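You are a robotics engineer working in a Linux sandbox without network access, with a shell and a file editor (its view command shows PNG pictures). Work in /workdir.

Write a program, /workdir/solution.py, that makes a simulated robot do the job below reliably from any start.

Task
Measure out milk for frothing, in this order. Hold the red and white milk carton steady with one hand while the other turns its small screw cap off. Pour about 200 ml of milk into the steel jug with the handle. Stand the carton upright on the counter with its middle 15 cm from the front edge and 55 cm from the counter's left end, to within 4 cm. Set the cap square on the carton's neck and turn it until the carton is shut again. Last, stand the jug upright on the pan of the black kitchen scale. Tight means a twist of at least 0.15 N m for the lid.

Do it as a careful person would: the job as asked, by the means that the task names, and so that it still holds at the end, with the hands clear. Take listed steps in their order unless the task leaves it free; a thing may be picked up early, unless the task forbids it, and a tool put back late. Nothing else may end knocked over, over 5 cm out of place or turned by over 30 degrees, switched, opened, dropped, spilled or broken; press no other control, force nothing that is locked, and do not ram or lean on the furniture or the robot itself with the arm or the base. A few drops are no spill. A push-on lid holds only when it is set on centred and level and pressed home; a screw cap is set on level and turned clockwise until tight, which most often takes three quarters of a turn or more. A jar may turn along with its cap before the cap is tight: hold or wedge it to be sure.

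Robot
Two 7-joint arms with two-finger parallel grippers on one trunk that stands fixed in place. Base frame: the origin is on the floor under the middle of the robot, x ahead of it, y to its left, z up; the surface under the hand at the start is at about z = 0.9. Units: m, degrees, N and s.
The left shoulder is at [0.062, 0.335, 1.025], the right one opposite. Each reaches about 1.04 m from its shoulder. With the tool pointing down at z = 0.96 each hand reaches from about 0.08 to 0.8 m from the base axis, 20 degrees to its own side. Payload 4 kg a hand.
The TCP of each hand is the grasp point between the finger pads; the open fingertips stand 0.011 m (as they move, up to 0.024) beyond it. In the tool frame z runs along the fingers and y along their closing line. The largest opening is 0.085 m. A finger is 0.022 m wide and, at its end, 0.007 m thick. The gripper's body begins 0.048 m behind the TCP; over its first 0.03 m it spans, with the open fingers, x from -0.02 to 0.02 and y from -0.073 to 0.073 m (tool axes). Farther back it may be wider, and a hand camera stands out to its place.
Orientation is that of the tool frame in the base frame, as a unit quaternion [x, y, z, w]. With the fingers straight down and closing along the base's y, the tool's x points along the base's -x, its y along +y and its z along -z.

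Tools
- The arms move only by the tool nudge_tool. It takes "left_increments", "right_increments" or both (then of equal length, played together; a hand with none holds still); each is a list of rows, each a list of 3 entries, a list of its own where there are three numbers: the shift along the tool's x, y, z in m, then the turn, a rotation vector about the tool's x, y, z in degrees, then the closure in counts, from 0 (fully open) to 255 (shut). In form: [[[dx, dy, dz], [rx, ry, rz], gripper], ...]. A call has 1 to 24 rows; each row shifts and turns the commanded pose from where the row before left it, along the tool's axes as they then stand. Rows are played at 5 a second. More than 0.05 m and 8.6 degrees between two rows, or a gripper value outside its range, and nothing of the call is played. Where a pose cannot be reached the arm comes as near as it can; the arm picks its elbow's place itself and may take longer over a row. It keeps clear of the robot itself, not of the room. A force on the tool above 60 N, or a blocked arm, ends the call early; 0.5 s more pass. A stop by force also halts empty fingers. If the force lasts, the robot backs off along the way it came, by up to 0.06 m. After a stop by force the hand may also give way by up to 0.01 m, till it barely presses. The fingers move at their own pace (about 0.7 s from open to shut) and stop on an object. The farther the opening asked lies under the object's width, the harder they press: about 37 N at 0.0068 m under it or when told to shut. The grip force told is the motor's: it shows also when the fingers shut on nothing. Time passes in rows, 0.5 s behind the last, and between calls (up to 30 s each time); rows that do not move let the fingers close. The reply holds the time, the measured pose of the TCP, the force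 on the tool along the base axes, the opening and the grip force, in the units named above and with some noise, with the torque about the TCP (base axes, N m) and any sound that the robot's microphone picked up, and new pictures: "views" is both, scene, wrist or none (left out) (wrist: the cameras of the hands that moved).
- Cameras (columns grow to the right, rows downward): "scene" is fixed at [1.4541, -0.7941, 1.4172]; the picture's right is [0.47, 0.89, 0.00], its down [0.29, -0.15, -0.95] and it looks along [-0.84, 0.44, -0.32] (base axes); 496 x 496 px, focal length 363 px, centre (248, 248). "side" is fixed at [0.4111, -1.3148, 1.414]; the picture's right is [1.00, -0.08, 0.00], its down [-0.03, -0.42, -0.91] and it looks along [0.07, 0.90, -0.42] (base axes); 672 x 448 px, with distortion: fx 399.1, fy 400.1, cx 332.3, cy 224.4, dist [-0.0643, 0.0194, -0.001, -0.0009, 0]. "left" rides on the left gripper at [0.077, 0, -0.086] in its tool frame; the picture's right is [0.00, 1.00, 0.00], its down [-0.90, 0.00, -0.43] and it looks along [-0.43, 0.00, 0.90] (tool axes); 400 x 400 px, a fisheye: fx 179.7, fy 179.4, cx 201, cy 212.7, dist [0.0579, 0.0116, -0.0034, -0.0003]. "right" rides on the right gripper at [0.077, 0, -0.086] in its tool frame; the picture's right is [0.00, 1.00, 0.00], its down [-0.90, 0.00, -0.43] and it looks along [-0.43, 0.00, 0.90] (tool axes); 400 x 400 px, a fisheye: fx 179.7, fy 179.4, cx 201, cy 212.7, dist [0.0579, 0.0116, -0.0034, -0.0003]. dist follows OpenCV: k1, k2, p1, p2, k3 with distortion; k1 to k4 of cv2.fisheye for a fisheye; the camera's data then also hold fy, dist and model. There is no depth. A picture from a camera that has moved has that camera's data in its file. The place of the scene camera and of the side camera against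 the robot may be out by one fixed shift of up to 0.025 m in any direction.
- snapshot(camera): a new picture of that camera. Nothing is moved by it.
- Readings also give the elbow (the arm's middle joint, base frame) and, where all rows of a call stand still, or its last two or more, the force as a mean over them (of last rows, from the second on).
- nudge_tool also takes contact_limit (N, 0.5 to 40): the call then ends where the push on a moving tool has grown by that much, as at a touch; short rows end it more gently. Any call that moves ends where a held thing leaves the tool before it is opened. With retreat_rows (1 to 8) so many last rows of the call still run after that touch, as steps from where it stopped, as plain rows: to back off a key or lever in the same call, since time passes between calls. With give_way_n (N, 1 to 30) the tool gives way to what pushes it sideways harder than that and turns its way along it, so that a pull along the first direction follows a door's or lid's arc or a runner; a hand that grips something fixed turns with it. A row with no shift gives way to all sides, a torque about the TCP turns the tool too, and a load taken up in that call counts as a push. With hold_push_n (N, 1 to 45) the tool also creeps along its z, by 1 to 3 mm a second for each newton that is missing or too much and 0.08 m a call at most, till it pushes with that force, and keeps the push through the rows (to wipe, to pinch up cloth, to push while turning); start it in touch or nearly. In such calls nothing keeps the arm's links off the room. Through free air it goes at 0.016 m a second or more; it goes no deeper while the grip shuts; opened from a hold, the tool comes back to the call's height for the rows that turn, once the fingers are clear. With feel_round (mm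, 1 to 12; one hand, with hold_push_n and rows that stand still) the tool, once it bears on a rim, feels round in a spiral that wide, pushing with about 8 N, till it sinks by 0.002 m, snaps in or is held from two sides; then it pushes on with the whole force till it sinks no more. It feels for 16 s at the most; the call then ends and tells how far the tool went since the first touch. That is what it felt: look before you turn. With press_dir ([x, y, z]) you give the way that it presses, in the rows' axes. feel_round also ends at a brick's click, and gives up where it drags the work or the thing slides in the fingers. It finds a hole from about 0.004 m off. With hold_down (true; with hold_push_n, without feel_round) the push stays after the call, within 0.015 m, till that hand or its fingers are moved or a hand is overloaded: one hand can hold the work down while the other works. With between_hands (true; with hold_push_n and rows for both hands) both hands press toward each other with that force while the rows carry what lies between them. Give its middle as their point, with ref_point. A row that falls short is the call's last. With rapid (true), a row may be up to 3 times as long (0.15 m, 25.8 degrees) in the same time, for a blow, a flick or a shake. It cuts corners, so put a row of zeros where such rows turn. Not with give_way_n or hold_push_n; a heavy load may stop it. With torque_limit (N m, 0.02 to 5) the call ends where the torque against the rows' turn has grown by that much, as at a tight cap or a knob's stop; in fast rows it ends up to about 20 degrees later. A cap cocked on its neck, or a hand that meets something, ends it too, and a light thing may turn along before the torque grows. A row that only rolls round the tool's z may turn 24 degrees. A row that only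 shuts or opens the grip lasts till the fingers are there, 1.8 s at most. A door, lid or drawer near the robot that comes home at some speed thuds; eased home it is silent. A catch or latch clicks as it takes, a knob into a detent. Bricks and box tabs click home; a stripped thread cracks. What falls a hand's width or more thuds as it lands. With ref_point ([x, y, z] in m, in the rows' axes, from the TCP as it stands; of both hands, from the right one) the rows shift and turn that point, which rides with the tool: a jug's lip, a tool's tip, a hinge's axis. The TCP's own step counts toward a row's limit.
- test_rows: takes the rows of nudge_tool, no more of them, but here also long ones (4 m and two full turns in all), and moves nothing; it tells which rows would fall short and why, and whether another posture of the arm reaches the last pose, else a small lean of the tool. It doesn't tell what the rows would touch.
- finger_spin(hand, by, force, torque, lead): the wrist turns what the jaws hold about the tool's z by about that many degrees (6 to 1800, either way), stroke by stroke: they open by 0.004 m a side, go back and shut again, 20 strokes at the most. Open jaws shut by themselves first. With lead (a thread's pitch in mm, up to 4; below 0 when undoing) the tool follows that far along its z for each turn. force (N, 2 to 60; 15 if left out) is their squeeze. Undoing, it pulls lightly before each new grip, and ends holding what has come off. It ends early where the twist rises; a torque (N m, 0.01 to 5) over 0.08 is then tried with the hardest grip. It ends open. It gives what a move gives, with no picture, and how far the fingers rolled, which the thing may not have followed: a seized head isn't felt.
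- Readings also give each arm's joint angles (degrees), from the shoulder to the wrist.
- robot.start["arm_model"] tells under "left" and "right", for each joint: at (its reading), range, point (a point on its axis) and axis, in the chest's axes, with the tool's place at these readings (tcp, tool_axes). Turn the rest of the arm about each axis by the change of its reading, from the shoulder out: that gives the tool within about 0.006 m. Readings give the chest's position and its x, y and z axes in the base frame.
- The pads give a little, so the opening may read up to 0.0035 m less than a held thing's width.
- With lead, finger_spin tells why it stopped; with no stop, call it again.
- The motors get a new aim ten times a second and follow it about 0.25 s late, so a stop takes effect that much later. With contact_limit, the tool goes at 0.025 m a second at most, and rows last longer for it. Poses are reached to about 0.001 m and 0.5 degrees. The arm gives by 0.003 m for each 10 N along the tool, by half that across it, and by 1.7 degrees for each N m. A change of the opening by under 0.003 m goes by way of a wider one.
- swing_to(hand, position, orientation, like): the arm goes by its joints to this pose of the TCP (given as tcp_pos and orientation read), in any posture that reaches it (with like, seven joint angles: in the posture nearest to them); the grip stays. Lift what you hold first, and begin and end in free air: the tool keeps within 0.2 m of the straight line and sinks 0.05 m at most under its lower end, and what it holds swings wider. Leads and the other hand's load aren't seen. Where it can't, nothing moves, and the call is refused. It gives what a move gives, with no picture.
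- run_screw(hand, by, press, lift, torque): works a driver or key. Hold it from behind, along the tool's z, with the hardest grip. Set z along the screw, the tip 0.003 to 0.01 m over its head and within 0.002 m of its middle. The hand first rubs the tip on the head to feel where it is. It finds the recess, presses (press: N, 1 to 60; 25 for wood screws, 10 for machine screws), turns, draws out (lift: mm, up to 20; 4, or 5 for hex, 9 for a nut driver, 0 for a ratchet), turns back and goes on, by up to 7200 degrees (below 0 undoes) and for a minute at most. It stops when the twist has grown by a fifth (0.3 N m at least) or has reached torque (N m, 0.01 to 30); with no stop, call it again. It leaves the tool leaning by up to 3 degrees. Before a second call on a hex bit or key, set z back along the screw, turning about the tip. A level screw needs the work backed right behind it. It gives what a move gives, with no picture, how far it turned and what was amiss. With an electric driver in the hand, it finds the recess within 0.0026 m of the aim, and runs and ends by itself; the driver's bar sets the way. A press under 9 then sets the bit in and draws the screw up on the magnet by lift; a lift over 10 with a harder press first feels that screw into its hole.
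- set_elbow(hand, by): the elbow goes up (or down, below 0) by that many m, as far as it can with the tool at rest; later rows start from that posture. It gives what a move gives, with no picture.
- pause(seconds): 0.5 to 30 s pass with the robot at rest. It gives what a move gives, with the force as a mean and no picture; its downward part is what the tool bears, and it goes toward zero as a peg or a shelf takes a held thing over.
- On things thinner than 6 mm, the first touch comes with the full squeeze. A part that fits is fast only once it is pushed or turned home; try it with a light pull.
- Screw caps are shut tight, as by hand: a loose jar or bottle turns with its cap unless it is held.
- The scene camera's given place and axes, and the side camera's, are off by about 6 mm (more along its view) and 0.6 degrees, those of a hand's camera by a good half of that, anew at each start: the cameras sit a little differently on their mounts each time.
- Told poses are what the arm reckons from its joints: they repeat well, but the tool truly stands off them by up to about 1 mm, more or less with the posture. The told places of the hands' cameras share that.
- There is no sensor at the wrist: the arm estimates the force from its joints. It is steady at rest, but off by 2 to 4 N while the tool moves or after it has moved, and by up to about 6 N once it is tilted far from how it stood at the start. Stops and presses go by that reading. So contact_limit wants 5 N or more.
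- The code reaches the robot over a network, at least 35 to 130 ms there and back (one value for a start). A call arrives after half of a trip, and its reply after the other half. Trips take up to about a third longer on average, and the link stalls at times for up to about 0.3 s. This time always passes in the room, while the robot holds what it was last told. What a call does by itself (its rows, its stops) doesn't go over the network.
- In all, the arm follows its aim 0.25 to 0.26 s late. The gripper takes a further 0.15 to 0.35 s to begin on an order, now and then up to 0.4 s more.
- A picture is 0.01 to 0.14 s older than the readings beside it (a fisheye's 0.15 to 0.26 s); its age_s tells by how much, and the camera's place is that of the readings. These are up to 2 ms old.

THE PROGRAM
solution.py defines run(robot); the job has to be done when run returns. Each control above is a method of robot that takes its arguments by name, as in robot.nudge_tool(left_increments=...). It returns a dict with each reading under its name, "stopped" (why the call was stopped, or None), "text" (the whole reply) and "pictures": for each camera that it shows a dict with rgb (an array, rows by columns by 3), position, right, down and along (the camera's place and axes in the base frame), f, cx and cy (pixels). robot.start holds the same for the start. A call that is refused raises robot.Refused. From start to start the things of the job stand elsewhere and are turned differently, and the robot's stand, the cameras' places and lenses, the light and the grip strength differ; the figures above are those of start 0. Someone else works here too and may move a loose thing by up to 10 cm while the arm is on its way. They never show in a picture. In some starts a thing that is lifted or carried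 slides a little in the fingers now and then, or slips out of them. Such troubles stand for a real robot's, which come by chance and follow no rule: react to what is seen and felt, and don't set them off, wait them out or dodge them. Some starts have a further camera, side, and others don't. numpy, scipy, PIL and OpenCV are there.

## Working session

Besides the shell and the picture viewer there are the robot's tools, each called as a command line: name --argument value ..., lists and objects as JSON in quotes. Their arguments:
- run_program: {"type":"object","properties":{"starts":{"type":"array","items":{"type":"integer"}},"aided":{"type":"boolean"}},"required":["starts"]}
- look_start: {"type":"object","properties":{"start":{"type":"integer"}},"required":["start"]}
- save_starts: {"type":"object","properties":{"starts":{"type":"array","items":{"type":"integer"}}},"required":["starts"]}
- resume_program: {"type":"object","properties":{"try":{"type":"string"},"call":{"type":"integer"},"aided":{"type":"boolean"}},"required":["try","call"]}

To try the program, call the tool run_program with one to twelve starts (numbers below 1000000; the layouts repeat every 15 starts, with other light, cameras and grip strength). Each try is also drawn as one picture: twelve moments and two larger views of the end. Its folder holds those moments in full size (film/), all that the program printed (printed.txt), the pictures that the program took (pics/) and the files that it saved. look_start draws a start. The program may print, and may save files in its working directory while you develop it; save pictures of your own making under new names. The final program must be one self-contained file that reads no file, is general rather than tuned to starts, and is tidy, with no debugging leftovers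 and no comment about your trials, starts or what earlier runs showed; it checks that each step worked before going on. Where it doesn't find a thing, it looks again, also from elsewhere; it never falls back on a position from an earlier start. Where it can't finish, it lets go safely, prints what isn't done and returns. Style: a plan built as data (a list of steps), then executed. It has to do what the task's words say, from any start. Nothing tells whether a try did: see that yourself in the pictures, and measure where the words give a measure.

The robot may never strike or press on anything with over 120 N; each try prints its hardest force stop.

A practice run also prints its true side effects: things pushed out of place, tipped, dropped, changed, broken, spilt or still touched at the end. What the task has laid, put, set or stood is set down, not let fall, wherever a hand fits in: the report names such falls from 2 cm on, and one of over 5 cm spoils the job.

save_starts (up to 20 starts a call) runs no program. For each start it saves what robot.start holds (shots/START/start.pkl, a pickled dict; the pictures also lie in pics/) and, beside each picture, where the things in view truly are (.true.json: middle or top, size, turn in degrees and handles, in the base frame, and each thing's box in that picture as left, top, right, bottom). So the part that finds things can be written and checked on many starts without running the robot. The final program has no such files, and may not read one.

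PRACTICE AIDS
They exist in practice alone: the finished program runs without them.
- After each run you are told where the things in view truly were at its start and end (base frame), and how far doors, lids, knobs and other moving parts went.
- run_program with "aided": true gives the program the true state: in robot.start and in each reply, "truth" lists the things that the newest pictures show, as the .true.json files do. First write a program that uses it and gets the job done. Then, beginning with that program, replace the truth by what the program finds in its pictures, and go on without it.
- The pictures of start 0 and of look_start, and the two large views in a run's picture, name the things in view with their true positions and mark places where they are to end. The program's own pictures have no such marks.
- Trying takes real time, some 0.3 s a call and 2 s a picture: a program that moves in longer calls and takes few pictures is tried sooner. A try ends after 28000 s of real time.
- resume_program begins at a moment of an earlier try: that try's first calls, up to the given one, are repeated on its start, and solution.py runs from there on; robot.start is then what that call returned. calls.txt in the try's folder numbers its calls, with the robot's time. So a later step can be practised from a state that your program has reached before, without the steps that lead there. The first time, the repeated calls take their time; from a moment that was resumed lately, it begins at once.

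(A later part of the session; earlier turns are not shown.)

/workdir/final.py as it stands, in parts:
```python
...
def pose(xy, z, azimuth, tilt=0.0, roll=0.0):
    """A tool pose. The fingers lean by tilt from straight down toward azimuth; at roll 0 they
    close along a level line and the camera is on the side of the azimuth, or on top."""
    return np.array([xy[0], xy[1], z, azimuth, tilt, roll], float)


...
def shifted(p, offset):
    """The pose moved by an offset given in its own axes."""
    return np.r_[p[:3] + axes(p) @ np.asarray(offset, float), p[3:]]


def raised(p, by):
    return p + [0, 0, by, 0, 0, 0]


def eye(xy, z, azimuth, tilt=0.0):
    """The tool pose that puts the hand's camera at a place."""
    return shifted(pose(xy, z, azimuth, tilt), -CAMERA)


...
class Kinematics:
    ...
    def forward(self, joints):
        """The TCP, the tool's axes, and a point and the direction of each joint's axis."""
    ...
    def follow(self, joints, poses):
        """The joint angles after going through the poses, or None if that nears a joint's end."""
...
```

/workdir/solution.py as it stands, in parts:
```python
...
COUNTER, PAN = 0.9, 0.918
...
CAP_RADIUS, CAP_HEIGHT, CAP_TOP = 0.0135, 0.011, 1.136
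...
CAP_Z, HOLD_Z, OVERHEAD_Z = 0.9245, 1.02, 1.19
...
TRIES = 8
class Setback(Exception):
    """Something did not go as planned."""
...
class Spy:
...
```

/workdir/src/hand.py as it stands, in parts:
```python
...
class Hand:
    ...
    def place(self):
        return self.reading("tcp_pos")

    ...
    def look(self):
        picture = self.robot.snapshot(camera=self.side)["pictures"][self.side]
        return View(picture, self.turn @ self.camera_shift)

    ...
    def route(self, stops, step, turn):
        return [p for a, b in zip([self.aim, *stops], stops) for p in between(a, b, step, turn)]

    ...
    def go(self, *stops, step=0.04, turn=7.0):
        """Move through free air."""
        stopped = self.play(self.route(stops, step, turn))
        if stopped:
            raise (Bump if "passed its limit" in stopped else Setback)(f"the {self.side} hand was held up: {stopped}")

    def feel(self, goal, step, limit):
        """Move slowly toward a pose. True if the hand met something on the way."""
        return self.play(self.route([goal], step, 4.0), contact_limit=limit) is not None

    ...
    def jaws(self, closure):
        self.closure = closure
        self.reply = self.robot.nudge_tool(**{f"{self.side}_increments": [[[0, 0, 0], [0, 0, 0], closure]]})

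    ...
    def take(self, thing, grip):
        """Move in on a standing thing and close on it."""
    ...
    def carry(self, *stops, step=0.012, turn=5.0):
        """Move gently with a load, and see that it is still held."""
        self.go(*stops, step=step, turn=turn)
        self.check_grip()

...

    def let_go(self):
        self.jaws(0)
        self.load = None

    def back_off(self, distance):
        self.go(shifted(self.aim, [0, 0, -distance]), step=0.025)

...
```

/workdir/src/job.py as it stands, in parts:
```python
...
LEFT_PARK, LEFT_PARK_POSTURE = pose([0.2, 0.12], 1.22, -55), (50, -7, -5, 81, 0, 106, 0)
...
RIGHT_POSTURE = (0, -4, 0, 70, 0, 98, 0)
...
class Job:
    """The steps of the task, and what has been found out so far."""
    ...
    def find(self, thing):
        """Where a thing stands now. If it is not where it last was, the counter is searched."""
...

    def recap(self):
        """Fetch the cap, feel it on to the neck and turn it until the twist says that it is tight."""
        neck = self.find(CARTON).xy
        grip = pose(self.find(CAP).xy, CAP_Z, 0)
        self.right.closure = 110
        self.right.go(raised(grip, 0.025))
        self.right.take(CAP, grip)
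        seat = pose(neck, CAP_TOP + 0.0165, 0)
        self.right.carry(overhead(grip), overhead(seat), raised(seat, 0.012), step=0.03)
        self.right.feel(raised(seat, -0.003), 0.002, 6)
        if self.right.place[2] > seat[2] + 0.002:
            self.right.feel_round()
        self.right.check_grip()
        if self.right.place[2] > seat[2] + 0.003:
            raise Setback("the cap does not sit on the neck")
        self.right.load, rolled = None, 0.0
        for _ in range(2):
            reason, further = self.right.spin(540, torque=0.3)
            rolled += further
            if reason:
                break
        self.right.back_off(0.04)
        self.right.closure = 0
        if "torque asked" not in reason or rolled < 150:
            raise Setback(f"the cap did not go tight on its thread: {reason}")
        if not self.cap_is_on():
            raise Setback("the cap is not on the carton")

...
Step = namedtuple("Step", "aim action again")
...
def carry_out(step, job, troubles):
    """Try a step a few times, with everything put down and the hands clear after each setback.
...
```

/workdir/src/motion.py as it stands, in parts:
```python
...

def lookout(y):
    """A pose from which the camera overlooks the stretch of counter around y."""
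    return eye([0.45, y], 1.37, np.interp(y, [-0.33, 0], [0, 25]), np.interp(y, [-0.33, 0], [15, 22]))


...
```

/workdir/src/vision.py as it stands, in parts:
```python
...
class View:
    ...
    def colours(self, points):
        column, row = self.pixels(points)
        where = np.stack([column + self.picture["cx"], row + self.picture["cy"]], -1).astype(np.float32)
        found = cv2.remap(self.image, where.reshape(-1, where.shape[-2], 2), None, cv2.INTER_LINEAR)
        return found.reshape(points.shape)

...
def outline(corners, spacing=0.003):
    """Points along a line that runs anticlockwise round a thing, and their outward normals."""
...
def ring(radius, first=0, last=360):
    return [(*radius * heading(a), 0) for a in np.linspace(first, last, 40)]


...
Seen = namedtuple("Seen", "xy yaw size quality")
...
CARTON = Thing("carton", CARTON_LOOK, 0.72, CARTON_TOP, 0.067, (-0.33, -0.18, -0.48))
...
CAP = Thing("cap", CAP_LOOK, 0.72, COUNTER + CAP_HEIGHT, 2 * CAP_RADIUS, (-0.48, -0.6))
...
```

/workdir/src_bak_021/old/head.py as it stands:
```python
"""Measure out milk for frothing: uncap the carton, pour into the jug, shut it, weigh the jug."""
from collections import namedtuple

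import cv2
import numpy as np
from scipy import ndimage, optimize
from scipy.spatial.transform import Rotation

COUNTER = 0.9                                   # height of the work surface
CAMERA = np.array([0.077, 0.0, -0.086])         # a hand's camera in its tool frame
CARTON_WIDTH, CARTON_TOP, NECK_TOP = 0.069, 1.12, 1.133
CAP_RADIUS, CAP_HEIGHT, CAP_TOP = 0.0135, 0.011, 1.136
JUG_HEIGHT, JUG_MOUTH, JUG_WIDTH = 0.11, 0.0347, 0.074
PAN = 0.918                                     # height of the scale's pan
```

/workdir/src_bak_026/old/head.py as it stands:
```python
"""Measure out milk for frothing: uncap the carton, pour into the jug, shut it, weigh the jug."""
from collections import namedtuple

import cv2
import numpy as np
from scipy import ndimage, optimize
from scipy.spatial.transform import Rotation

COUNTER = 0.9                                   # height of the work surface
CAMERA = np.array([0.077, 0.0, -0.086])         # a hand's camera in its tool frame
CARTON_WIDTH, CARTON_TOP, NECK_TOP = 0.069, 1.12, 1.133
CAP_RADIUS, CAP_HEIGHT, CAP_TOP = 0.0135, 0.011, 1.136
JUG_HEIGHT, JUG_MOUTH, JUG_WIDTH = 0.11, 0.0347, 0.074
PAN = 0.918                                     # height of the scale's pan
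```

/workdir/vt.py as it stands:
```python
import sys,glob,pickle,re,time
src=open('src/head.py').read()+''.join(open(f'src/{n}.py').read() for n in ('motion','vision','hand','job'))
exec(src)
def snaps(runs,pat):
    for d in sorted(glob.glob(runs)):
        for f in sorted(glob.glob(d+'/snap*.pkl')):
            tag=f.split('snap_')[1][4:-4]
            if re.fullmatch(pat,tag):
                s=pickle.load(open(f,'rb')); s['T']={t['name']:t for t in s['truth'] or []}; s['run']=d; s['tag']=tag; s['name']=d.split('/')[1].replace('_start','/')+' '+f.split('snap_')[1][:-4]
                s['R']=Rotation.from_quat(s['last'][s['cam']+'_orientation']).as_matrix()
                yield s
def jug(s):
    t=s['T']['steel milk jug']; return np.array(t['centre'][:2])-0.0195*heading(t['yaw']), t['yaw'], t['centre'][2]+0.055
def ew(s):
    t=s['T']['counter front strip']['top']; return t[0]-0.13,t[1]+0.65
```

```bash
cd /workdir && cat src/vision.py; cat src/x3.py; cat build.sh; cat src/dev.py; cat t35.py
```

```text
# ---------------------------------------------------------------- reading pictures

class View:
    """A picture of a hand's fisheye camera, read by places in the room."""

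    def __init__(self, picture, shift=(0.0, 0.0, 0.0)):
        self.picture = picture
        self.image = np.asarray(picture["rgb"], np.float32)
        self.position = np.array(picture["position"]) + shift
        self.axes = np.array([picture["right"], picture["down"], picture["along"]])

    def pixels(self, points):
        """Columns and rows of points, counted from the picture's centre."""
        x, y, z = np.moveaxis((points - self.position) @ self.axes.T, -1, 0)
        radius = np.hypot(x, y) + 1e-9
        angle = np.arctan2(radius, z)
        scale = angle * np.polyval([*self.picture["dist"][::-1], 1.0], angle ** 2) / radius
        return self.picture["f"] * x * scale, self.picture["fy"] * y * scale

    def colours(self, points):
        column, row = self.pixels(points)
        where = np.stack([column + self.picture["cx"], row + self.picture["cy"]], -1).astype(np.float32)
        found = cv2.remap(self.image, where.reshape(-1, where.shape[-2], 2), None, cv2.INTER_LINEAR)
        return found.reshape(points.shape)

    def shows(self, points):
        """Which points lie inside the picture and are not behind the open fingers."""
        column, row = self.pixels(points)
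        return (np.hypot(column, row) < 195) & ((row < 20) | ((row < 70) & (np.abs(column) < 50)))


def level_grid(low, high, z, cell):
    """Points of a level rectangle, indexed by x, then y."""
    xs, ys = np.arange(low[0], high[0], cell), np.arange(low[1], high[1], cell)
    return np.stack(np.meshgrid(xs, ys, [z], indexing="ij"), -1)[:, :, 0]


def redness(rgb):
    red, green, blue = np.moveaxis(rgb, -1, 0)
    return np.clip((red - 2 * green + blue) / (red + green + blue + 40) / 0.3 - 0.1, 0, 1)


def woodiness(rgb):
    red, _, blue = np.moveaxis(rgb, -1, 0)
    return np.clip((red - blue) / (red + blue + 20) / 0.5, 0, 1)


def brightness(rgb):
    return np.log(rgb.mean(-1) + 10)


def greyness(rgb):
    """High on dull steel and black plastic, low on wood and on anything pale."""
    return 1 - 0.6 * woodiness(rgb) - 0.6 * np.clip(rgb[..., 0] / 200, 0, 1)


def turned(points, yaw):
    return points @ Rotation.from_euler("z", yaw, degrees=True).as_matrix().T


def outline(corners, spacing=0.003):
    """Points along a line that runs anticlockwise round a thing, and their outward normals."""
    corners = np.array(corners, float)
    length = np.r_[0, np.cumsum(np.linalg.norm(np.diff(corners, axis=0), axis=1))]
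    marks = np.linspace(0, length[-1], round(length[-1] / spacing) + 1)
    ends = np.stack([np.interp(marks, length, c) for c in corners.T], -1)
    normals = np.cross(np.diff(ends, axis=0), [0, 0, 1])
    return np.stack([(ends[1:] + ends[:-1]) / 2, normals / np.linalg.norm(normals, axis=1)[:, None]])


def ring(radius, first=0, last=360):
    return [(*radius * heading(a), 0) for a in np.linspace(first, last, 40)]


def box(length, width):
    return [(x * length / 2, y * width / 2, 0) for x, y in ((1, 1), (-1, 1), (-1, -1), (1, -1), (1, 1))]


# How a thing looks: its outline, what is high inside that, the turn after which it repeats, how far
# the edge may stray, and the least share of its size at which it still counts (less is a cup's lid).
Look = namedtuple("Look", "edge feature period slack smallest", defaults=(0.0, 0.0))
Seen = namedtuple("Seen", "xy yaw size quality")
Slide = namedtuple("Slide", "down pitch out quality")

CARTON_LOOK = Look(outline(box(0.0685, 0.0685)), redness, 90, 0.002)
COLLAR_LOOK = Look(outline(ring(0.0167), 0.002), lambda rgb: 1 - redness(rgb), 10)
CAP_LOOK = Look(outline(ring(CAP_RADIUS), 0.002), redness, 10)
SCALE_LOOK = Look(outline(box(0.22, 0.168), 0.008), greyness, 180, 0.003)
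SPOUT = [(-0.045, 0.005, 0), (-0.045, -0.005, 0)]
NEAR_RIM_LOOK = Look(outline(ring(JUG_MOUTH, 45, 138) + SPOUT + ring(JUG_MOUTH, 222, 230)), brightness, 360)
JUG_LOOK = Look(np.concatenate([
    outline(ring(JUG_MOUTH, 20, 138) + SPOUT + ring(JUG_MOUTH, 222, 340)),
    outline([(0.041, -0.008, -0.012), (0.06, -0.008, -0.012), (0.078, -0.008, -0.025)]),
    outline([(0.078, 0.008, -0.025), (0.06, 0.008, -0.012), (0.041, 0.008, -0.012)])], 1),
    greyness, 360, smallest=0.92)

# A thing: its look, the quality that makes it sure, its top, its width in the fingers, where to look from.
Thing = namedtuple("Thing", "name look sure top width lookouts")
CARTON = Thing("carton", CARTON_LOOK, 0.72, CARTON_TOP, 0.067, (-0.33, -0.18, -0.48))
JUG = Thing("jug", JUG_LOOK, 0.56, JUG_TOP, 0.0745, (0.0, -0.15, 0.06))
JUG_ON_PAN = JUG._replace(look=NEAR_RIM_LOOK, top=JUG_TOP + PAN - COUNTER)
CAP = Thing("cap", CAP_LOOK, 0.72, COUNTER + CAP_HEIGHT, 2 * CAP_RADIUS, (-0.48, -0.6))
STRAY_CAP = CAP._replace(lookouts=(-0.48, -0.33, -0.15, 0.0, -0.6))
SCALE = Thing("scale", SCALE_LOOK, 0.75, PAN, None, (0.0, 0.06, -0.06))


def search(view, look, z, low, high, cell=0.002):
    """Matches of a thing's outline at height z with their middles in a rectangle, the best first."""
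    pad = int(np.linalg.norm(look.edge[0], axis=1).max() / cell) + 4
    grid = level_grid(np.array(low) - pad * cell, np.array(high) + pad * cell, z, cell)
    shown = view.shows(grid)
    feature = ndimage.gaussian_filter(look.feature(view.colours(grid)), 1.0)
    slopes = [slope * shown for slope in np.gradient(np.asarray(feature, np.float32))]
    yaws = np.arange(0, look.period, 10)
    matches = 0
    for axis, slope in enumerate(slopes):
        kernels = np.zeros((len(yaws), 2 * pad + 1, 2 * pad + 1), np.float32)
        for kernel, yaw in zip(kernels, yaws):
            points, normals = turned(look.edge, yaw)
            np.add.at(kernel, tuple(np.round(points[:, :2] / cell + pad).astype(int).T), -normals[:, axis])
        matches = matches + np.array([cv2.matchTemplate(slope, kernel, cv2.TM_CCORR) for kernel in kernels])
    peaks = np.argwhere(matches == ndimage.maximum_filter(matches, 9, mode=("wrap", "nearest", "nearest")))
    peaks = sorted(peaks, key=lambda peak: -matches[tuple(peak)])[:20]
    fits = [refine(view, look, z, grid[i + pad, j + pad, :2], yaws[k]) for k, i, j in peaks]
    fits.sort(key=lambda seen: -seen.quality)
    return [seen for i, seen in enumerate(fits) if all(np.linalg.norm(seen.xy - b.xy) > 0.04 for b in fits[:i])]


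def refine(view, look, z, xy, yaw):
    """Fit an outline closely. The quality is the share of it that lies on a clear edge."""
    fit = np.array([*xy, yaw, 1.0])
    pixel = np.linalg.norm(view.position - [*xy, z]) / view.picture["f"]
    slack = 1.2 * pixel + look.slack
    for reach in np.array([6, 5, 4, 3, 3]) + round(look.slack / pixel):
        points, normals = turned(look.edge, fit[2])
        points = fit[3] * points
        places = points + [*fit[:2], z]
        offsets = np.linspace(-reach, reach, 4 * reach + 1)[:, None] * pixel
        profile = look.feature(view.colours(places + offsets[..., None] * normals))
        fall = np.clip(profile[:-3] - profile[3:], 1e-3, None) ** 4
        found = (fall * (offsets[:-3] + offsets[3:]) / 2).sum(0) / fall.sum(0)
        clear = (profile[:2 * reach].mean(0) - profile[-2 * reach:].mean(0) > 0.1) & view.shows(places)
        moves = np.c_[normals[:, :2], np.radians(np.cross(points, normals)[:, 2]), (points * normals).sum(1)]
        miss = found
        for tolerance in (3.0, 1.5, 0.8):
            weights = clear / (1 + (miss / (tolerance * slack)) ** 2)
            change = np.linalg.lstsq(moves * weights[:, None], found * weights, rcond=1e-5)[0]
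            miss = found - moves @ change
        fit += np.clip(change, [-0.01, -0.01, -8, 0.88 - fit[3]], [0.01, 0.01, 8, 1.12 - fit[3]])
    quality = np.mean(clear & (np.abs(miss) < slack)) if fit[3] > look.smallest else 0.0
    return Seen(fit[:2], wrap(fit[2], look.period), fit[3], quality)


def locate(view, thing, near):
    """A thing seen from close above. The carton's middle is taken from its white collar."""
    seen = search(view, thing.look, thing.top, near - 0.05, near + 0.05)[0]
    if thing is CARTON:
        collar = refine(view, COLLAR_LOOK, CARTON_TOP + 0.004, seen.xy, 0)
        return seen._replace(xy=collar.xy) if collar.quality > 0.8 else seen
    return seen


def is_capped(view, xy):
    """Whether the carton shows its red cap, and not its white neck."""
    return redness(view.colours(outline(ring(0.0112))[0] + [*xy, NECK_TOP])).mean() > 0.5


def camera_error(sights):
    """How far the camera sits off its told place, in tool axes, from fits of the carton's top
    seen from straight above at several azimuths. Also gives how badly the fits disagree."""
    rows = np.vstack([np.c_[np.eye(2), -turn[:2, :2]] for turn, _, _ in sights])
    places = np.concatenate([seen.xy for _, _, seen in sights])
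    solved = np.linalg.lstsq(rows, places, rcond=None)[0]
    nearer = np.median([height * (1 - 1 / seen.size) for _, height, seen in sights])
    return np.r_[solved[2:], nearer], np.abs(rows @ solved - places).max()


def strongest_step(view, feature, grid):
    """Where along a grid's first index a feature rises most, and by how much."""
    shown = view.shows(grid)
    values = np.ma.array(feature(view.colours(grid)), mask=~shown)
    rise = np.ma.median(values[4:] - values[:-4], axis=1).filled(0) * (shown[4:] & shown[:-4]).any(1)
    index = ndimage.gaussian_filter1d(rise, 1.0).argmax()
    return grid[index + 2, 0], rise[index]


def carton_slide(before, now):
    """How the carton has slid down, pitched and slid out of the left hand's fingers, from the print
    on its near side in two views in the tool frame."""
    face = level_grid([0.015, -0.021], [0.1, 0.022], -CARTON_WIDTH / 2, 0.0015)

    def pattern(view, down_mm, pitch, out_mm):
        turn = Rotation.from_euler("y", pitch, degrees=True).as_matrix()
        green = np.log(view.colours(face @ turn.T + [-down_mm / 1000, 0, out_mm / 1000])[..., 1] + 30)
        detail = ndimage.gaussian_filter(green, 1.0) - ndimage.gaussian_filter(green, 6.0)
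        return detail / (np.linalg.norm(detail) + 1e-6)

    def mismatch(change):
        return 0.004 * np.abs(change[1:]).sum() - np.sum(reference * pattern(now, *change))

    reference = pattern(before, 0, 0, 0)
    guess = min(itertools.product(range(-6, 41, 2), range(-24, 25, 3), (-6, 0, 6, 12)), key=mismatch)
    fit = optimize.minimize(mismatch, guess, method="Nelder-Mead",
                            options={"initial_simplex": guess + 2 * np.eye(4, 3), "xatol": 0.1})
    return Slide(fit.x[0] / 1000, fit.x[1], fit.x[2] / 1000, -fit.fun)


def milk_level(view, xy):
    """The height at which the milk, which lies in shade, meets the jug's far wall, and how clearly."""
    heights = np.arange(COUNTER + 0.008, COUNTER + 0.085, 0.001)
    radii = np.interp(heights - COUNTER, [0.005, 0.045, 0.09], [0.041, 0.0385, 0.0355])
    away = bearing(view.position, xy)
    wall = np.array([[(*(xy + radius * heading(away + angle)), z) for angle in range(-20, 50, 2)]
                     for z, radius in zip(heights, radii)])
    light = view.colours(wall).mean((1, 2))
    rise = ndimage.gaussian_filter1d(light / light[-12:].mean(), 3.0, order=1)
    weights = np.clip(rise - 0.5 * rise.max(), 1e-9, None)
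    return weights @ heights / weights.sum(), rise.max()

# experiment: let the cap go at points of its path, then recover
def run(robot):
    spy = Spy(robot); job = Job(spy); R, L = job.right, job.left
    job.edge, job.end = 0.35, 0.355
    R.aim = pose(R.place, R.place[2], 0, 0); L.aim = pose(L.place, L.place[2], -45, 90)
    L.closure = 255; L.load = CARTON; job.left_is_out = True
    job.print_at_grip, job.slide = L.look_at_load(), Slide(0, 0, 0, 1)
    job.seen['jug'] = Seen(np.array([0.523, 0.029]), 45, 1, 1)
    job.seen['carton'] = Seen(L.place[:2], 45, 1, 1)
    def lid():
        r = robot.snapshot(camera='scene')
        return [(t['centre'], t['tilt']) for t in r['truth'] if t['name'] == 'lid']
    T = (Setback, robot.Refused)
    carry_out(Step('prep', Job.recover, ()), job, T)
    carry_out(Step('cal', Job.calibrate, ()), job, T)
    for dx, dy, z, moving in DROPS:
        ok = carry_out(Step('fetch', Job.fetch_cap, ()), job, T) and carry_out(Step('stage', Job.stage_carton, ()), job, T)
        print('FETCHED', ok, lid())
        if not ok: break
        if job.cap_is_on(): print('ON NECK'); break
        neck = job.seen['carton'].xy
        grip = pose(job.find(CAP).xy, CAP_Z, 0); R.closure = 110; R.go(raised(grip, .025))
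        try:
            R.take(CAP, grip); P = pose(neck + [dx, dy], z, 0)
            if moving:
                R.carry(overhead(grip), P - [0, .1, 0, 0, 0, 0], step=.03)
                v = moving / 5
                n = int(round(.1 / v)); rows = [[[0, v, 0], [0, 0, 0], 255 if i < n - 2 else 110] for i in range(n + 3)]
                R.reply = spy.nudge_tool(right_increments=rows); R.aim = pose(R.place, R.place[2], 0); R.closure = 110
            else:
                R.carry(overhead(grip), P, step=.03); R.jaws(110)
        except T as e: print('X', e)
        R.load = None; spy.pause(seconds=2)
        job.seen['cap'] = Seen(R.place[:2], 0, 1, 0)
        print('DROPPED', dx, dy, z, moving, 'carton', np.round(neck, 3), lid())
        carry_out(Step('rec', Job.recover, ()), job, T)
    print('FETCHED', carry_out(Step('fetch', Job.fetch_cap, ()), job, T), lid())
    print(' ' * 3000 + 'end')
#!/bin/bash
cd /workdir; cat src/head.py src/motion.py src/vision.py src/hand.py src/job.py > final.py
if [ "$1" = dev ]; then cat final.py src/dev.py > solution.py; else cp final.py solution.py; fi
python3 -m py_compile solution.py && wc -l solution.py; awk 'length>120{print FILENAME": "FNR}' final.py


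# ---- development only
import pickle, time, sys, traceback
class Spy:
    def __init__(s, robot):
        s._r = robot; s.start = robot.start; s.Refused = robot.Refused; s.n = 0; s.last = robot.start; s.t0 = time.time()
    def __getattr__(s, name):
        f = getattr(s._r, name)
        def call(**k):
            t0 = time.time(); r = f(**k); dt = time.time() - t0
            names = [fr.name for fr in traceback.extract_stack()[:-1]]
            names = [n for n in names[names.index('carry_out') + 1:] if n not in ('look', 'look_at_load', 'play', 'go', '<lambda>')] if 'carry_out' in names else ['x']
            if name == 'snapshot':
                s.n += 1; cam = k['camera']; tag = '.'.join(names[:1] + names[1:][-1:])
                hand = getattr(JOB[0], cam)
                pickle.dump(dict(pic=r['pictures'][cam], last={a: b for a, b in s.last.items() if a not in ('pictures','arm_model')}, truth=r.get('truth'), cam=cam, cal=hand.camera_shift), open(f'snap_{s.n:03d}_{tag}.pkl', 'wb'))
                short = {'milk carton': 'C', 'lid': 'L', 'steel milk jug': 'J'}
                tt = ' '.join(f"{short[t['name']]}{t['centre']}{t['yaw']:.0f}/{t['tilt']}" for t in r.get('truth') or [] if t['name'] in short).replace(', ', ',')
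                print(f'  snap {s.n} {tag}', tt)
            elif 'time' in r:
                s.last = r
                h = k.get('hand') or ('left' if 'left_increments' in k or name == 'pause' else 'right')
                ex = ' | '.join(l for l in r['text'].split('\n') if not l.startswith(('left_', 'right_', 'chest', 'time', 'head pan')) and 'joints allow' not in l)
                ex = ex.replace("the force on the tool changed by as much as was asked; the commanded pose now lies on the row's line, as far along as the tool got", 'FORCE')
                tilt = np.degrees(np.arccos(min(1, Rotation.from_quat(r[h + '_orientation']).as_matrix()[2, 0])))
                print(f"  {r['time']:.1f} {'.'.join(names[:1] + names[1:][-1:])} {h[0]} ({dt:.0f}s) P{r[h+'_tcp_pos']} J{[round(a) for a in r[h+'_joint angles']]} F{r[h+'_ft_force']} w{r[h+'_width']} g{r[h+'_grasp_force']}".replace(', ', ','), f't{tilt:.2f}' if h == 'left' else f"E{[round(a,2) for a in r['right_elbow']]}".replace(' ',''), ex[:200])
            return r
        return call
JOB = []
def _traced(f):
    def g(*a, **k):
        r = f(*a, **k); print('    =', f.__name__, ' '.join(str(np.round(np.asarray(x, float), 4)) for x in (r if isinstance(r, tuple) else (r,)))); return r
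    return g
for _n in ('locate', 'carton_slide', 'milk_level', 'camera_error', 'strongest_step', 'is_capped'): globals()[_n] = _traced(globals()[_n])
_init = Job.__init__
def _new(self, robot): _init(self, robot); JOB.append(self)
Job.__init__ = _new
def display(job):
    S = job.seen['jug'].xy
    job.right.look()
def capwide(job):
    job.fly(lookout(-0.48)); job.right.look()
PLAN.insert(-3, Step('display', display, ()))
_cf = Job.confirm
def confirm(self, thing, *a, **k):
    global refine
    keep = refine; refine = _traced(keep)
    try: _cf(self, thing, *a, **k)
    finally: refine = keep
Job.confirm = confirm
_run = run
def run(robot):
    spy = Spy(robot)
    try: _run(spy)
    except Exception: print(traceback.format_exc()[-900:])
    print('real', time.time() - spy.t0)
    print(' ' * 3000 + 'end')
from vt import *
sys.path.insert(0,'src')
from cam import plane
from mont import mont
ims=[];labs=[]
for pat,tag in (('runs/027*','.*'),('runs/02[01]*',r'recap\.inspect')):
  for s in snaps(pat,tag):
    if s['cam']!='right' or 'lid' not in s['T']: continue
    t=s['T']['lid']; v=View(s['pic'],s['R']@s['cal'])
    if t['centre'][2]>0.92 or np.linalg.norm(v.position[:2]-t['centre'][:2])>.04 or (v.position[2]>1.1 and '027' not in pat): continue
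    r=locate(v,CAP,np.array(t['centre'][:2]))
    prof=[v.colours(outline(ring(a*r.size),0.0006)[0]+[*r.xy,CAP.top])[...,0].mean() for a in (.002,.005,.008,.0095,.011,.012)]
    print(s['name'][:10],t['tilt'],round(v.position[2],2),round(r.quality,2),round(r.size,2),np.round(prof).astype(int))
    ims.append(plane(s['pic'],np.r_[r.xy,CAP.top]-s['R']@s['cal'],[0,-1,0],[-1,0,0],0.025,0.00033)); labs.append(f"{t['tilt']} {v.position[2]:.2f}")
mont(ims[:16],'v/a.png',8,1,labs[:16])
```

```bash
cd /workdir && grep -h "While trying" runs/02[0-6]*/printed.txt | sed 's/[0-9.]\+/N/g' | sort | uniq -c | sort -rn | head -20; ls runs | tail -5; cat t29.py | head -30; cat runs/027*/printed.txt | grep -E "DROPPED|FETCHED|While|NECK" | cut -c1-200; ls shots | head -30
```

```text
     12 While trying to pour the milk into the jug: the carton has shifted in the fingers
      7 While trying to stand the jug on the scale: the jug is not to be seen
      7 While trying to screw the cap on tight: the right hand was held up: stopped in row N (right hand): the force on the tool passed its limit at N N (the readings are from after the stop) (hand on the other arm); the commanded pose is now the measured one
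      4 While trying to stand the jug on the scale: row N steps farther than a row can; nothing moved
      4 While trying to stand the jug on the scale: TEST
      3 While trying to stand the jug on the scale: the right hand was held up: it falls short
      2 While trying to stand the jug ready: the jug is not where it was
      2 While trying to stand the carton at its place: the carton has shifted in the fingers
      1 While trying to screw the cap on tight: the right hand was held up: stopped in row N (right hand): the held thing left the tool; the commanded pose is now the measured one
026_start46
026_start47
026_start48
026_start49
027_start45
from vt import *
st=pickle.load(open('shots/24/start.pkl','rb'))
class Rb: start=st
job=Job(Rb); R=job.right; L=job.left
def pts(arm,q):
    tcp,tool,P,D=arm.forward(np.array(q,float))
    return P[3],P[5],tcp
def seg(a,b,n=12): return np.linspace(a,b,n)
e,w,t=pts(R.arm,[36,35,-65,80,74,92,-101]); print('stuck',e,w,t,np.linalg.norm(w-t))
def dist(ql,qr):
    a=pts(L.arm,ql); b=pts(R.arm,qr)
    A=np.r_[seg(a[0],a[1]),seg(a[1],a[2])]; B=np.r_[seg(b[0],b[1]),seg(b[1],b[2])]
    return np.linalg.norm(A[:,None]-B[None],axis=2).min()
ql0=[36,-25,-25,74,15,92,-32]
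print('stuck dist',dist(ql0,[36,35,-65,80,74,92,-101]))
def path(q,stops):
    out=[]; R.aim=stops[0]
    for p in R.route(stops[1:],.03,5):
        q=R.arm.follow(q,[p])
        if q is None: print('FAIL',p); break
        out.append(q)
    return out
home=lambda a:pose(overhead(a,1.22,.42),1.22,a[3],min(a[4],20))
paths={}
a=pose([.52,.26],.987,0,72); paths['lane_end']=path([82,57,18,67,70,58,-116],[a,home(a)])
a=pose([.644,.227],1.085,15,50); b=shifted(a,[0,0,-.06]); paths['end']=path([48,46,-16,51,55,53,-63],[a,b,home(b)])
a=pose([.449,.047],1.04,0,72); b=shifted(a,[0,0,-.06]); paths['pre']=path([94,30,25,116,86,55,-142],[a,b,home(b)])
a=pose([.693,.24],1.0,15,72); b=shifted(a,[0,0,-.06]); paths['pan']=path([67,56,27,70,89,24,-124],[a,b,home(b)])
j=np.array([.58,.26]); ins=eye(j,1.21,bearing(RIGHT_SHOULDER,j),32); g=jug_grip(j,COUNTER)
paths['retry']=path([33,10,-18,60,12,90,-23],[lookout(0),overhead(ins),ins,raised(shifted(g,[0,0,-.075]),.05),g])
FETCHED True [([0.468, -0.436, 0.905], 0)]
DROPPED 0 -0.1 1.19 0 carton [ 0.49  -0.274] [([0.474, -0.429, 0.905], 180)]
FETCHED True [([0.474, -0.429, 0.905], 180)]
DROPPED 0 -0.14 1.19 0.15 carton [ 0.49  -0.275] [([0.504, -0.453, 0.905], 180)]
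FETCHED True [([0.504, -0.453, 0.905], 180)]
DROPPED 0 -0.03 1.19 0 carton [ 0.489 -0.275] [([0.489, -0.306, 1.125], 174)]
While trying to fetch: the cap is not to be seen
While trying to fetch: the cap is not to be seen
While trying to fetch: the cap is not to be seen
While trying to fetch: the cap is not to be seen
While trying to fetch: the cap is not to be seen
While trying to fetch: the cap is not to be seen
While trying to fetch: the cap is not to be seen
While trying to fetch: the cap is not to be seen
FETCHED False [([0.489, -0.306, 1.125], 174)]
While trying to fetch: the cap is not to be seen
While trying to fetch: the cap is not to be seen
While trying to fetch: the cap is not to be seen
While trying to fetch: the cap is not to be seen
While trying to fetch: the cap is not to be seen
While trying to fetch: the cap is not to be seen
While trying to fetch: the cap is not to be seen
While trying to fetch: the cap is not to be seen
FETCHED False [([0.485, -0.133, 1.126], 174)]
0
1
10
11
12
13
14
15
16
17
18
19
2
20
21
22
23
24
25
26
27
28
29
3
4
5
6
7
8
9
```

View /workdir/start0/pics/000_side.png

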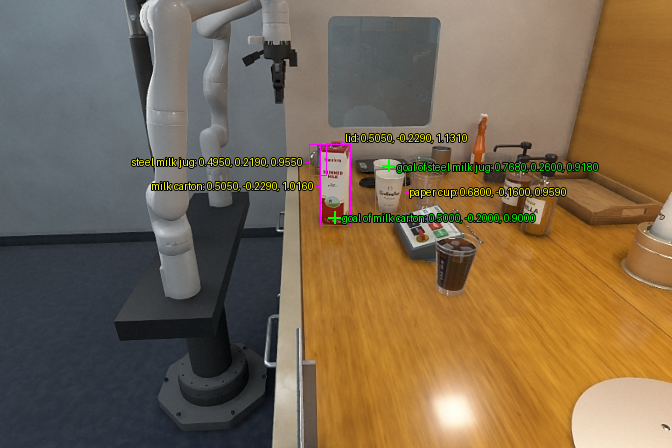

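```bash
cd /workdir && cat > t36.py <<'E'
from vt import *
st=pickle.load(open('shots/24/start.pkl','rb'))
class Rb: start=st
job=Job(Rb); R=job.right
def by_tips(xy,z,az,t): return shifted(pose(xy,z,az,t),[0,0,-0.0185])
for xy in ((.42,-.42),(.47,-.44),(.52,-.44),(.47,-.54),(.52,-.54),(.6,-.5),(.56,-.62),(.40,-.6)):
  for az in (45,60,75,90):
    q=R.arm.follow(RIGHT_POSTURE,[eye(xy,1.06,0)])
    R.aim=eye(xy,1.06,0)
    arc=[by_tips(xy,.9145,az,t) for t in (-15,10,30,50,68)]
    qs=[]
    for p in R.route([raised(arc[0],.03),*arc],.03,5):
        q=R.arm.follow(q,[p])
        if q is None: break
        qs.append(q)
    if q is None: print(xy,az,'FAIL',np.round(p,2)); continue
    tcp,tool,P,D=R.arm.forward(q)
    print(xy,az,np.round(q).astype(int),'elbow',np.round(P[3],2),'wrist',np.round(P[5],2))
E
python3 t36.py; grep -n "" runs/027*/calls.txt | sed -n '205,330p' | cut -c1-110 | grep -n pause; grep -n "DROPPED" -A12 runs/027*/printed.txt | head -30 | cut -c1-200
```

```text
(0.42, -0.42) 45 [-72  41  -9 127 -64  67 166] elbow [ 0.14 -0.59  1.34] wrist [ 0.2  -0.63  1.04]
(0.42, -0.42) 60 [-68  45 -12 114 -51  74 156] elbow [ 0.17 -0.61  1.32] wrist [ 0.27 -0.68  1.04]
(0.42, -0.42) 75 [-62  49 -13 100 -41  83 150] elbow [ 0.2  -0.61  1.3 ] wrist [ 0.34 -0.71  1.04]
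(0.42, -0.42) 90 [-55  54 -13  88 -33  93 148] elbow [ 0.25 -0.61  1.27] wrist [ 0.42 -0.72  1.04]
(0.47, -0.44) 45 [-76  45 -23 119 -62  59 155] elbow [ 0.13 -0.62  1.32] wrist [ 0.25 -0.65  1.04]
(0.47, -0.44) 60 [-70  49 -22 105 -48  70 145] elbow [ 0.16 -0.63  1.3 ] wrist [ 0.32 -0.7   1.04]
(0.47, -0.44) 75 [-64  54 -22  90 -38  82 140] elbow [ 0.21 -0.64  1.27] wrist [ 0.39 -0.73  1.04]
(0.47, -0.44) 90 [-56  60 -21  75 -31  96 138] elbow [ 0.26 -0.63  1.24] wrist [ 0.47 -0.74  1.04]
(0.52, -0.44) 45 [-77  51 -36 114 -59  49 146] elbow [ 0.12 -0.65  1.29] wrist [ 0.3  -0.66  1.04]
(0.52, -0.44) 60 [-70  54 -31  98 -44  65 136] elbow [ 0.17 -0.65  1.28] wrist [ 0.37 -0.7   1.04]
(0.52, -0.44) 75 [-62  59 -29  82 -35  80 132] elbow [ 0.22 -0.65  1.25] wrist [ 0.44 -0.73  1.04]
(0.52, -0.44) 90 [-54  65 -27  65 -28  96 130] elbow [ 0.28 -0.64  1.21] wrist [ 0.52 -0.74  1.04]
(0.47, -0.54) 45 [-75  49 -15 102 -55  72 146] elbow [ 0.14 -0.64  1.3 ] wrist [ 0.25 -0.76  1.04]
(0.47, -0.54) 60 [-70  54 -15  86 -44  85 141] elbow [ 0.17 -0.65  1.27] wrist [ 0.32 -0.8   1.04]
(0.47, -0.54) 75 [-64  61 -15  70 -37  98 138] elbow [ 0.22 -0.66  1.23] wrist [ 0.39 -0.83  1.04]
(0.47, -0.54) 90 [-57  67 -14  53 -31 112 137] elbow [ 0.27 -0.66  1.19] wrist [ 0.47 -0.84  1.04]
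(0.52, -0.54) 45 [-75  52 -23  97 -53  66 139] elbow [ 0.14 -0.65  1.29] wrist [ 0.3  -0.76  1.04]
(0.52, -0.54) 60 [-68  58 -21  80 -43  81 133] elbow [ 0.18 -0.66  1.25] wrist [ 0.37 -0.8   1.04]
(0.52, -0.54) 75 [-62  65 -20  62 -36  97 130] elbow [ 0.23 -0.67  1.21] wrist [ 0.44 -0.83  1.04]
(0.52, -0.54) 90 FAIL [ 0.52 -0.56  0.92 90.   68.    0.  ]
(0.6, -0.5) 45 [-72  57 -37  94 -50  53 130] elbow [ 0.16 -0.67  1.26] wrist [ 0.38 -0.72  1.04]
(0.6, -0.5) 60 [-64  62 -32  76 -40  72 124] elbow [ 0.22 -0.67  1.23] wrist [ 0.45 -0.76  1.04]
(0.6, -0.5) 75 [-56  69 -29  54 -33  92 120] elbow [ 0.27 -0.66  1.18] wrist [ 0.52 -0.79  1.04]
(0.6, -0.5) 90 FAIL [ 0.6  -0.52  0.92 90.   68.    0.  ]
(0.56, -0.62) 45 [-71  59 -21  76 -50  75 129] elbow [ 0.17 -0.67  1.24] wrist [ 0.34 -0.84  1.04]
(0.56, -0.62) 60 [-65  67 -20  55 -42  93 123] elbow [ 0.22 -0.69  1.19] wrist [ 0.41 -0.88  1.04]
(0.56, -0.62) 75 FAIL [ 0.56 -0.64  0.92 75.   68.    0.  ]
(0.56, -0.62) 90 FAIL [ 0.56 -0.63  0.93 90.   40.    0.  ]
(0.4, -0.6) 45 [-76  50  -1  95 -52  87 150] elbow [ 0.13 -0.64  1.3 ] wrist [ 0.18 -0.82  1.04]
(0.4, -0.6) 60 [-72  56  -2  80 -44  98 147] elbow [ 0.16 -0.66  1.26] wrist [ 0.25 -0.86  1.04]
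(0.4, -0.6) 75 [-67  62  -3  65 -38 109 146] elbow [ 0.2  -0.67  1.23] wrist [ 0.32 -0.89  1.04]
(0.4, -0.6) 90 FAIL [ 0.4  -0.62  0.92 90.   63.5   0.  ]
87:291:291 509.7 s pause
115:319:319 544.8 s pause
106:DROPPED 0 -0.1 1.19 0 carton [ 0.49  -0.274] [([0.474, -0.429, 0.905], 180)]
107-  511.1 recover.jaws r (2s) P[0.4893,-0.3746,1.1898] J[-26,20,-33,58,11,104,-3] F[-0.7,-0.2,0.6] w0.0853 g0.0 E[0.18,-0.4,1.42] 
108-  514.5 recover.withdraw l (5s) P[0.2007,0.2207,1.5305] J[25,-24,-22,44,21,106,-19] F[-0.5,0.4,1.8] w0.0853 g0.0 t32.22 
109-  515.3 recover.withdraw r (1s) P[0.4806,-0.3737,1.2202] J[-24,20,-33,52,12,110,-3] F[0.1,0.4,-1.1] w0.0853 g0.1 E[0.19,-0.4,1.42] 
110-  517.6 recover.swing r (3s) P[0.3975,-0.33,1.2673] J[0,-5,1,72,0,98,0] F[1.6,0.8,-0.9] w0.0853 g0.0 E[0.03,-0.34,1.44] 
111-  519.9 recover.swing l (4s) P[0.2005,0.1195,1.2194] J[51,-6,-4,81,-1,106,0] F[1.1,-0.2,-2.4] w0.0853 g0.0 t90.20 
112-  521.6 recover.fly r (3s) P[0.3982,-0.4801,1.2667] J[-13,1,18,67,-8,100,29] F[0.5,0.6,0.0] w0.0853 g0.0 E[0.07,-0.34,1.45] 
113-  523.9 fetch_cap.fly r (3s) P[0.4125,-0.2739,1.1831] J[8,7,-1,74,0,100,-9] F[0.8,-0.1,0.8] w0.0853 g0.1 E[0.11,-0.33,1.44] 
114-  snap 24 fetch_cap.inspect C[0.489,-0.275,1.016]135/0 J[0.536,0.042,0.955]45/0 L[0.474,-0.429,0.905]11/180
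115-    = locate [ 0.4899 -0.2752] 44.7327 0.9971 1.0
116-  snap 25 fetch_cap.cap_is_on C[0.489,-0.275,1.016]135/0 J[0.536,0.042,0.955]45/0 L[0.474,-0.429,0.905]11/180
117-    = is_capped 0.0
118-  525.6 fetch_cap.fly r (3s) P[0.413,-0.3759,1.1841] J[-3,6,6,75,-1,99,8] F[0.4,0.3,-0.4] w0.0853 g0.1 E[0.1,-0.34,1.44] 
--
142:DROPPED 0 -0.14 1.19 0.15 carton [ 0.49  -0.275] [([0.504, -0.453, 0.905], 180)]
143-  546.1 recover.jaws r (2s) P[0.4892,-0.6673,1.1889] J[-38,40,0,22,0,118,38] F[1.1,1.2,0.1] w0.0853 g0.1 E[0.27,-0.5,1.35] 
144-  549.5 recover.withdraw l (4s) P[0.1976,0.2212,1.531] J[28,-24,-24,44,24,107,-21] F[0.6,0.6,1.1] w0.0853 g0.0 t31.93 
145-  550.8 recover.withdraw r (2s) P[0.3923,-0.5932,1.2191] J[-39,17,-1,54,0,109,38] F[0.3,-0.3,-0.4] w0.0853 g0.1 E[0.15,-0.41,1.43] 
146-  553.5 recover.swing r (4s) P[0.3978,-0.3295,1.2672] J[0,-4,0,72,0,98,0] F[2.1,-0.3,-0.8] w0.0853 g0.1 E[0.03,-0.33,1.44] 
147-  555.8 recover.swing l (3s) P[0.2001,0.1201,1.2192] J[48,-7,-6,81,-1,106,0] F[0.3,-1.6,-1.7] w0.0853 g0.1 t89.74 
148-  557.5 recover.fly r (2s) P[0.3979,-0.4812,1.2667] J[-14,1,18,67,-8,100,29] F[-0.1,1.1,0.0] w0.0853 g0.1 E[0.07,-0.34,1.44] 
149-  559.7 fetch_cap.fly r (3s) P[0.4131,-0.2746,1.1832] J[7,6,-2,74,0,99,-9] F[0.2,-0.1,-0.2] w0.0853 g0.1 E[0.11,-0.33,1.44] 
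150-  snap 32 fetch_cap.inspect C[0.489,-0.275,1.016]135/0 J[0.536,0.042,0.955]45/0 L[0.504,-0.453,0.905]13/180
151-    = locate [ 0.4903 -0.2751] 44.7111 0.996 1.0
152-  snap 33 fetch_cap.cap_is_on C[0.489,-0.275,1.016]135/0 J[0.536,0.042,0.955]45/0 L[0.504,-0.453,0.905]13/180
153-    = is_capped 0.0
154-  562.9 fetch_cap.fly r (4s) P[0.4105,-0.6679,1.1839] J[-36,26,17,47,-8,107,49] F[-0.2,-0.2,0.2] w0.0853 g0.1 E[0.21,-0.44,1.4] 
--
180:DROPPED 0 -0.03 1.19 0 carton [ 0.489 -0.275] [([0.489, -0.306, 1.125], 174)]
181-  586.9 recover.jaws r (2s) P[0.4891,-0.3046,1.1891] J[4,17,1,60,0,103,-3] F[-0.4,-0.9,0.0] w0.0853 g0.2 E[0.18,-0.33,1.43] 
```

```bash
cd /workdir && python3 - <<'E'
import re
def sub(path, a, b):
    s=open(path).read(); assert s.count(a)==1,(path,a,s.count(a)); open(path,'w').write(s.replace(a,b))
sub('src/vision.py','''def camera_error(sights):''','''def is_upturned(view, cap):
    """Whether a cap on the counter lies mouth up, which shows as a dark ring inside its wall."""
    middle, inside_wall = (view.colours(outline(ring(radius * cap.size), 0.0006)[0] + [*cap.xy, CAP.top])[:, 0].mean()
                           for radius in (0.002, 0.0095))
    return inside_wall < 0.8 * middle


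def camera_error(sights):''')
sub('src/motion.py','''def lookout(y):''','''def by_the_tips(xy, z, azimuth, tilt):
    """The tool pose that puts the very ends of the nearly shut fingers at a place."""
    return shifted(pose(xy, z, azimuth, tilt), [0, 0, -0.0185])


def lookout(y):''')
sub('src/job.py','''    def recap(self):
        """Fetch the cap, feel it on to the neck and turn it until the twist says that it is tight."""
        neck = self.find(CARTON).xy
        grip = pose(self.find(CAP).xy, CAP_Z, 0)
''','''    def turn_cap_over(self, xy):
        """Two quarter turns: on to its rim, then on to its mouth. In between, the loose fingers swing back."""
        arc = [by_the_tips(xy, COUNTER + CAP_RADIUS + 0.001, 60, tilt) for tilt in np.linspace(-15, 68, 7)]
        self.right.closure = 135
        self.right.go(raised(arc[0], 0.03))
        for lower in (0.006, 0.003):
            self.right.take(CAP, raised(arc[0], -lower))
            self.right.carry(*[raised(stop, 0.008) for stop in arc], turn=7.0)
            self.right.feel(arc[-1], 0.004, 6)
            self.right.let_go(135)
            self.right.go(*arc[::-1])
        self.right.back_off(0.05)

    def cap_mouth_down(self):
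        """Where the cap lies, once it lies mouth down."""
        for _ in range(TRIES):
            cap = self.find(CAP)
            if not is_upturned(self.right.look(), cap):
                return cap.xy
            self.turn_cap_over(cap.xy)
        raise Setback("the cap stays upside down")

    def recap(self):
        """Fetch the cap, feel it on to the neck and turn it until the twist says that it is tight."""
        neck = self.find(CARTON).xy
        grip = pose(self.cap_mouth_down(), CAP_Z, 0)
''')
sub('src/hand.py','''    def let_go(self):
        self.jaws(0)
''','''    def let_go(self, closure=0):
        self.jaws(closure)
''')
E
cat > src/x4.py <<'E'

# experiment: an upturned cap lies on the counter; turn it over
def run(robot):
    spy = Spy(robot); job = Job(spy); R, L = job.right, job.left
    job.edge, job.end = 0.35, 0.355
    R.aim = pose(R.place, R.place[2], 0, 0); L.aim = LEFT_PARK
    job.seen['jug'] = Seen(np.array([0.536, 0.042]), 45, 1, 1)
    job.seen['carton'] = Seen(np.array([0.489, -0.275]), 45, 1, 1)
    def lid():
        r = robot.snapshot(camera='scene')
        return [(t['centre'], t['tilt']) for t in r['truth'] if t['name'] == 'lid']
    T = (Setback, robot.Refused)
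    carry_out(Step('prep', Job.recover, ()), job, T)
    carry_out(Step('cal', Job.calibrate, ()), job, T)
    lg = R.let_go
    def let_go(*a):
        print('BEFORE', lid()); lg(*a); robot.snapshot(camera='side') if 'side' in robot.start['pictures'] else 0; print('AFTER', lid())
    R.let_go = let_go
    def flips(job):
        print('DOWN', job.cap_mouth_down(), lid())
        for _ in range(3):
            job.turn_cap_over(job.find(CAP).xy)
            c = job.find(CAP); print('FLIPPED', is_upturned(R.look(), c), lid())
    carry_out(Step('flip', flips, ()), job, T)
    print(' ' * 3000 + 'end')
E
./build.sh dev; cat src/x4.py >> solution.py; sed -n '288,294p' runs/027_start45/calls.txt
```

```text
1155 solution.py
288 502.9 s nudge_tool
289 505.9 s nudge_tool
290 507.2 s nudge_tool
291 509.7 s pause
292 509.8 s snapshot
293 511.1 s nudge_tool
294 514.5 s nudge_tool
```

resume_program --try "027_start45" --call 291 --aided true

```text
start 45: the program ran to its end; ended at 730 s after 165 calls; force stops 0; side effects: none; picture: runs/028_start45/film.png
truly, at the start (base frame, m): milk carton middle [0.505, -0.229, 1.016], turned 162.0 degrees; steel milk jug middle [0.495, 0.219, 0.955], turned -141.0 degrees; counter front strip top [0.48, -0.3, 0.9], turned -90.0 degrees; kitchen scale pan top [0.768, 0.26, 0.918], turned -90.0 degrees; lid middle [0.505, -0.229, 1.131], turned 162.0 degrees
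truly, at the end (base frame, m): milk carton middle [0.49, -0.277, 1.016], turned 136.0 degrees; steel milk jug middle [0.536, 0.042, 0.955], turned 45.0 degrees; counter front strip top [0.48, -0.3, 0.9], turned -90.0 degrees; kitchen scale pan top [0.768, 0.26, 0.918], turned -90.0 degrees; lid middle [0.447, -0.448, 0.905], turned -143.0 degrees; pump switch middle [0.704, -0.446, 0.948], turned to 90.0 degrees (shut 0.0, open 90.0); right tray key middle [0.705, -0.402, 0.942], slid to -0.0 (shut 0.0, open 0.002); middle tray key middle [0.705, -0.358, 0.942], slid to -0.0 (shut 0.0, open 0.002); left tray key middle [0.705, -0.314, 0.942], slid to -0.0 (shut 0.0, open 0.002); ice cube middle [0.706, -0.604, 0.996], turned 28.0 degrees; soda key middle [0.752, -0.446, 0.955], slid to -0.0 (shut 0.0, open 0.002); hot tap key middle [0.752, -0.402, 0.955], slid to -0.0 (shut 0.0, open 0.002); iced coffee cup middle [0.725, -0.605, 0.959], turned -170.0 degrees; cold water key middle [0.752, -0.358, 0.955], slid to -0.0 (shut 0.0, open 0.002); ice key middle [0.752, -0.314, 0.955], slid to -0.0 (shut 0.0, open 0.002); paper cup middle [0.68, -0.16, 0.959], turned -100.0 degrees
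truly, parts that move: left tray key slides from 0 (shut) to 2 (open) mm: -0 at the start, -0 to -0 on the way, -0 at the end; middle tray key slides from 0 (shut) to 2 (open) mm: -0 at the start, -0 to -0 on the way, -0 at the end; ice key slides from 0 (shut) to 2 (open) mm: -0 at the start, -0 to -0 on the way, -0 at the end; right tray key slides from 0 (shut) to 2 (open) mm: -0 at the start, -0 to -0 on the way, -0 at the end; cold water key slides from 0 (shut) to 2 (open) mm: -0 at the start, -0 to -0 on the way, -0 at the end; pump switch turns from 0 (shut) to 90 (open) degrees: 90 at the start, 90 to 90 on the way, 90 at the end; hot tap key slides from 0 (shut) to 2 (open) mm: -0 at the start, -0 to -0 on the way, -0 at the end; soda key slides from 0 (shut) to 2 (open) mm: -0 at the start, -0 to -0 on the way, -0 at the end
                                                                                                                                                                                                                                                                                                                                                                                                                                                                                                                                                                                                                                                                                                                                                                                                                                                                                                                                                                                                                                                                                                                                                                                                                                                                                                                                                                                                                                                                                                                                                                                                               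                                                                                                                                                                                                                                                                                                                                                                                                                                                                                                                                                                                                                                                                                                                                                                                                                                                                                                                                                                                 end
```

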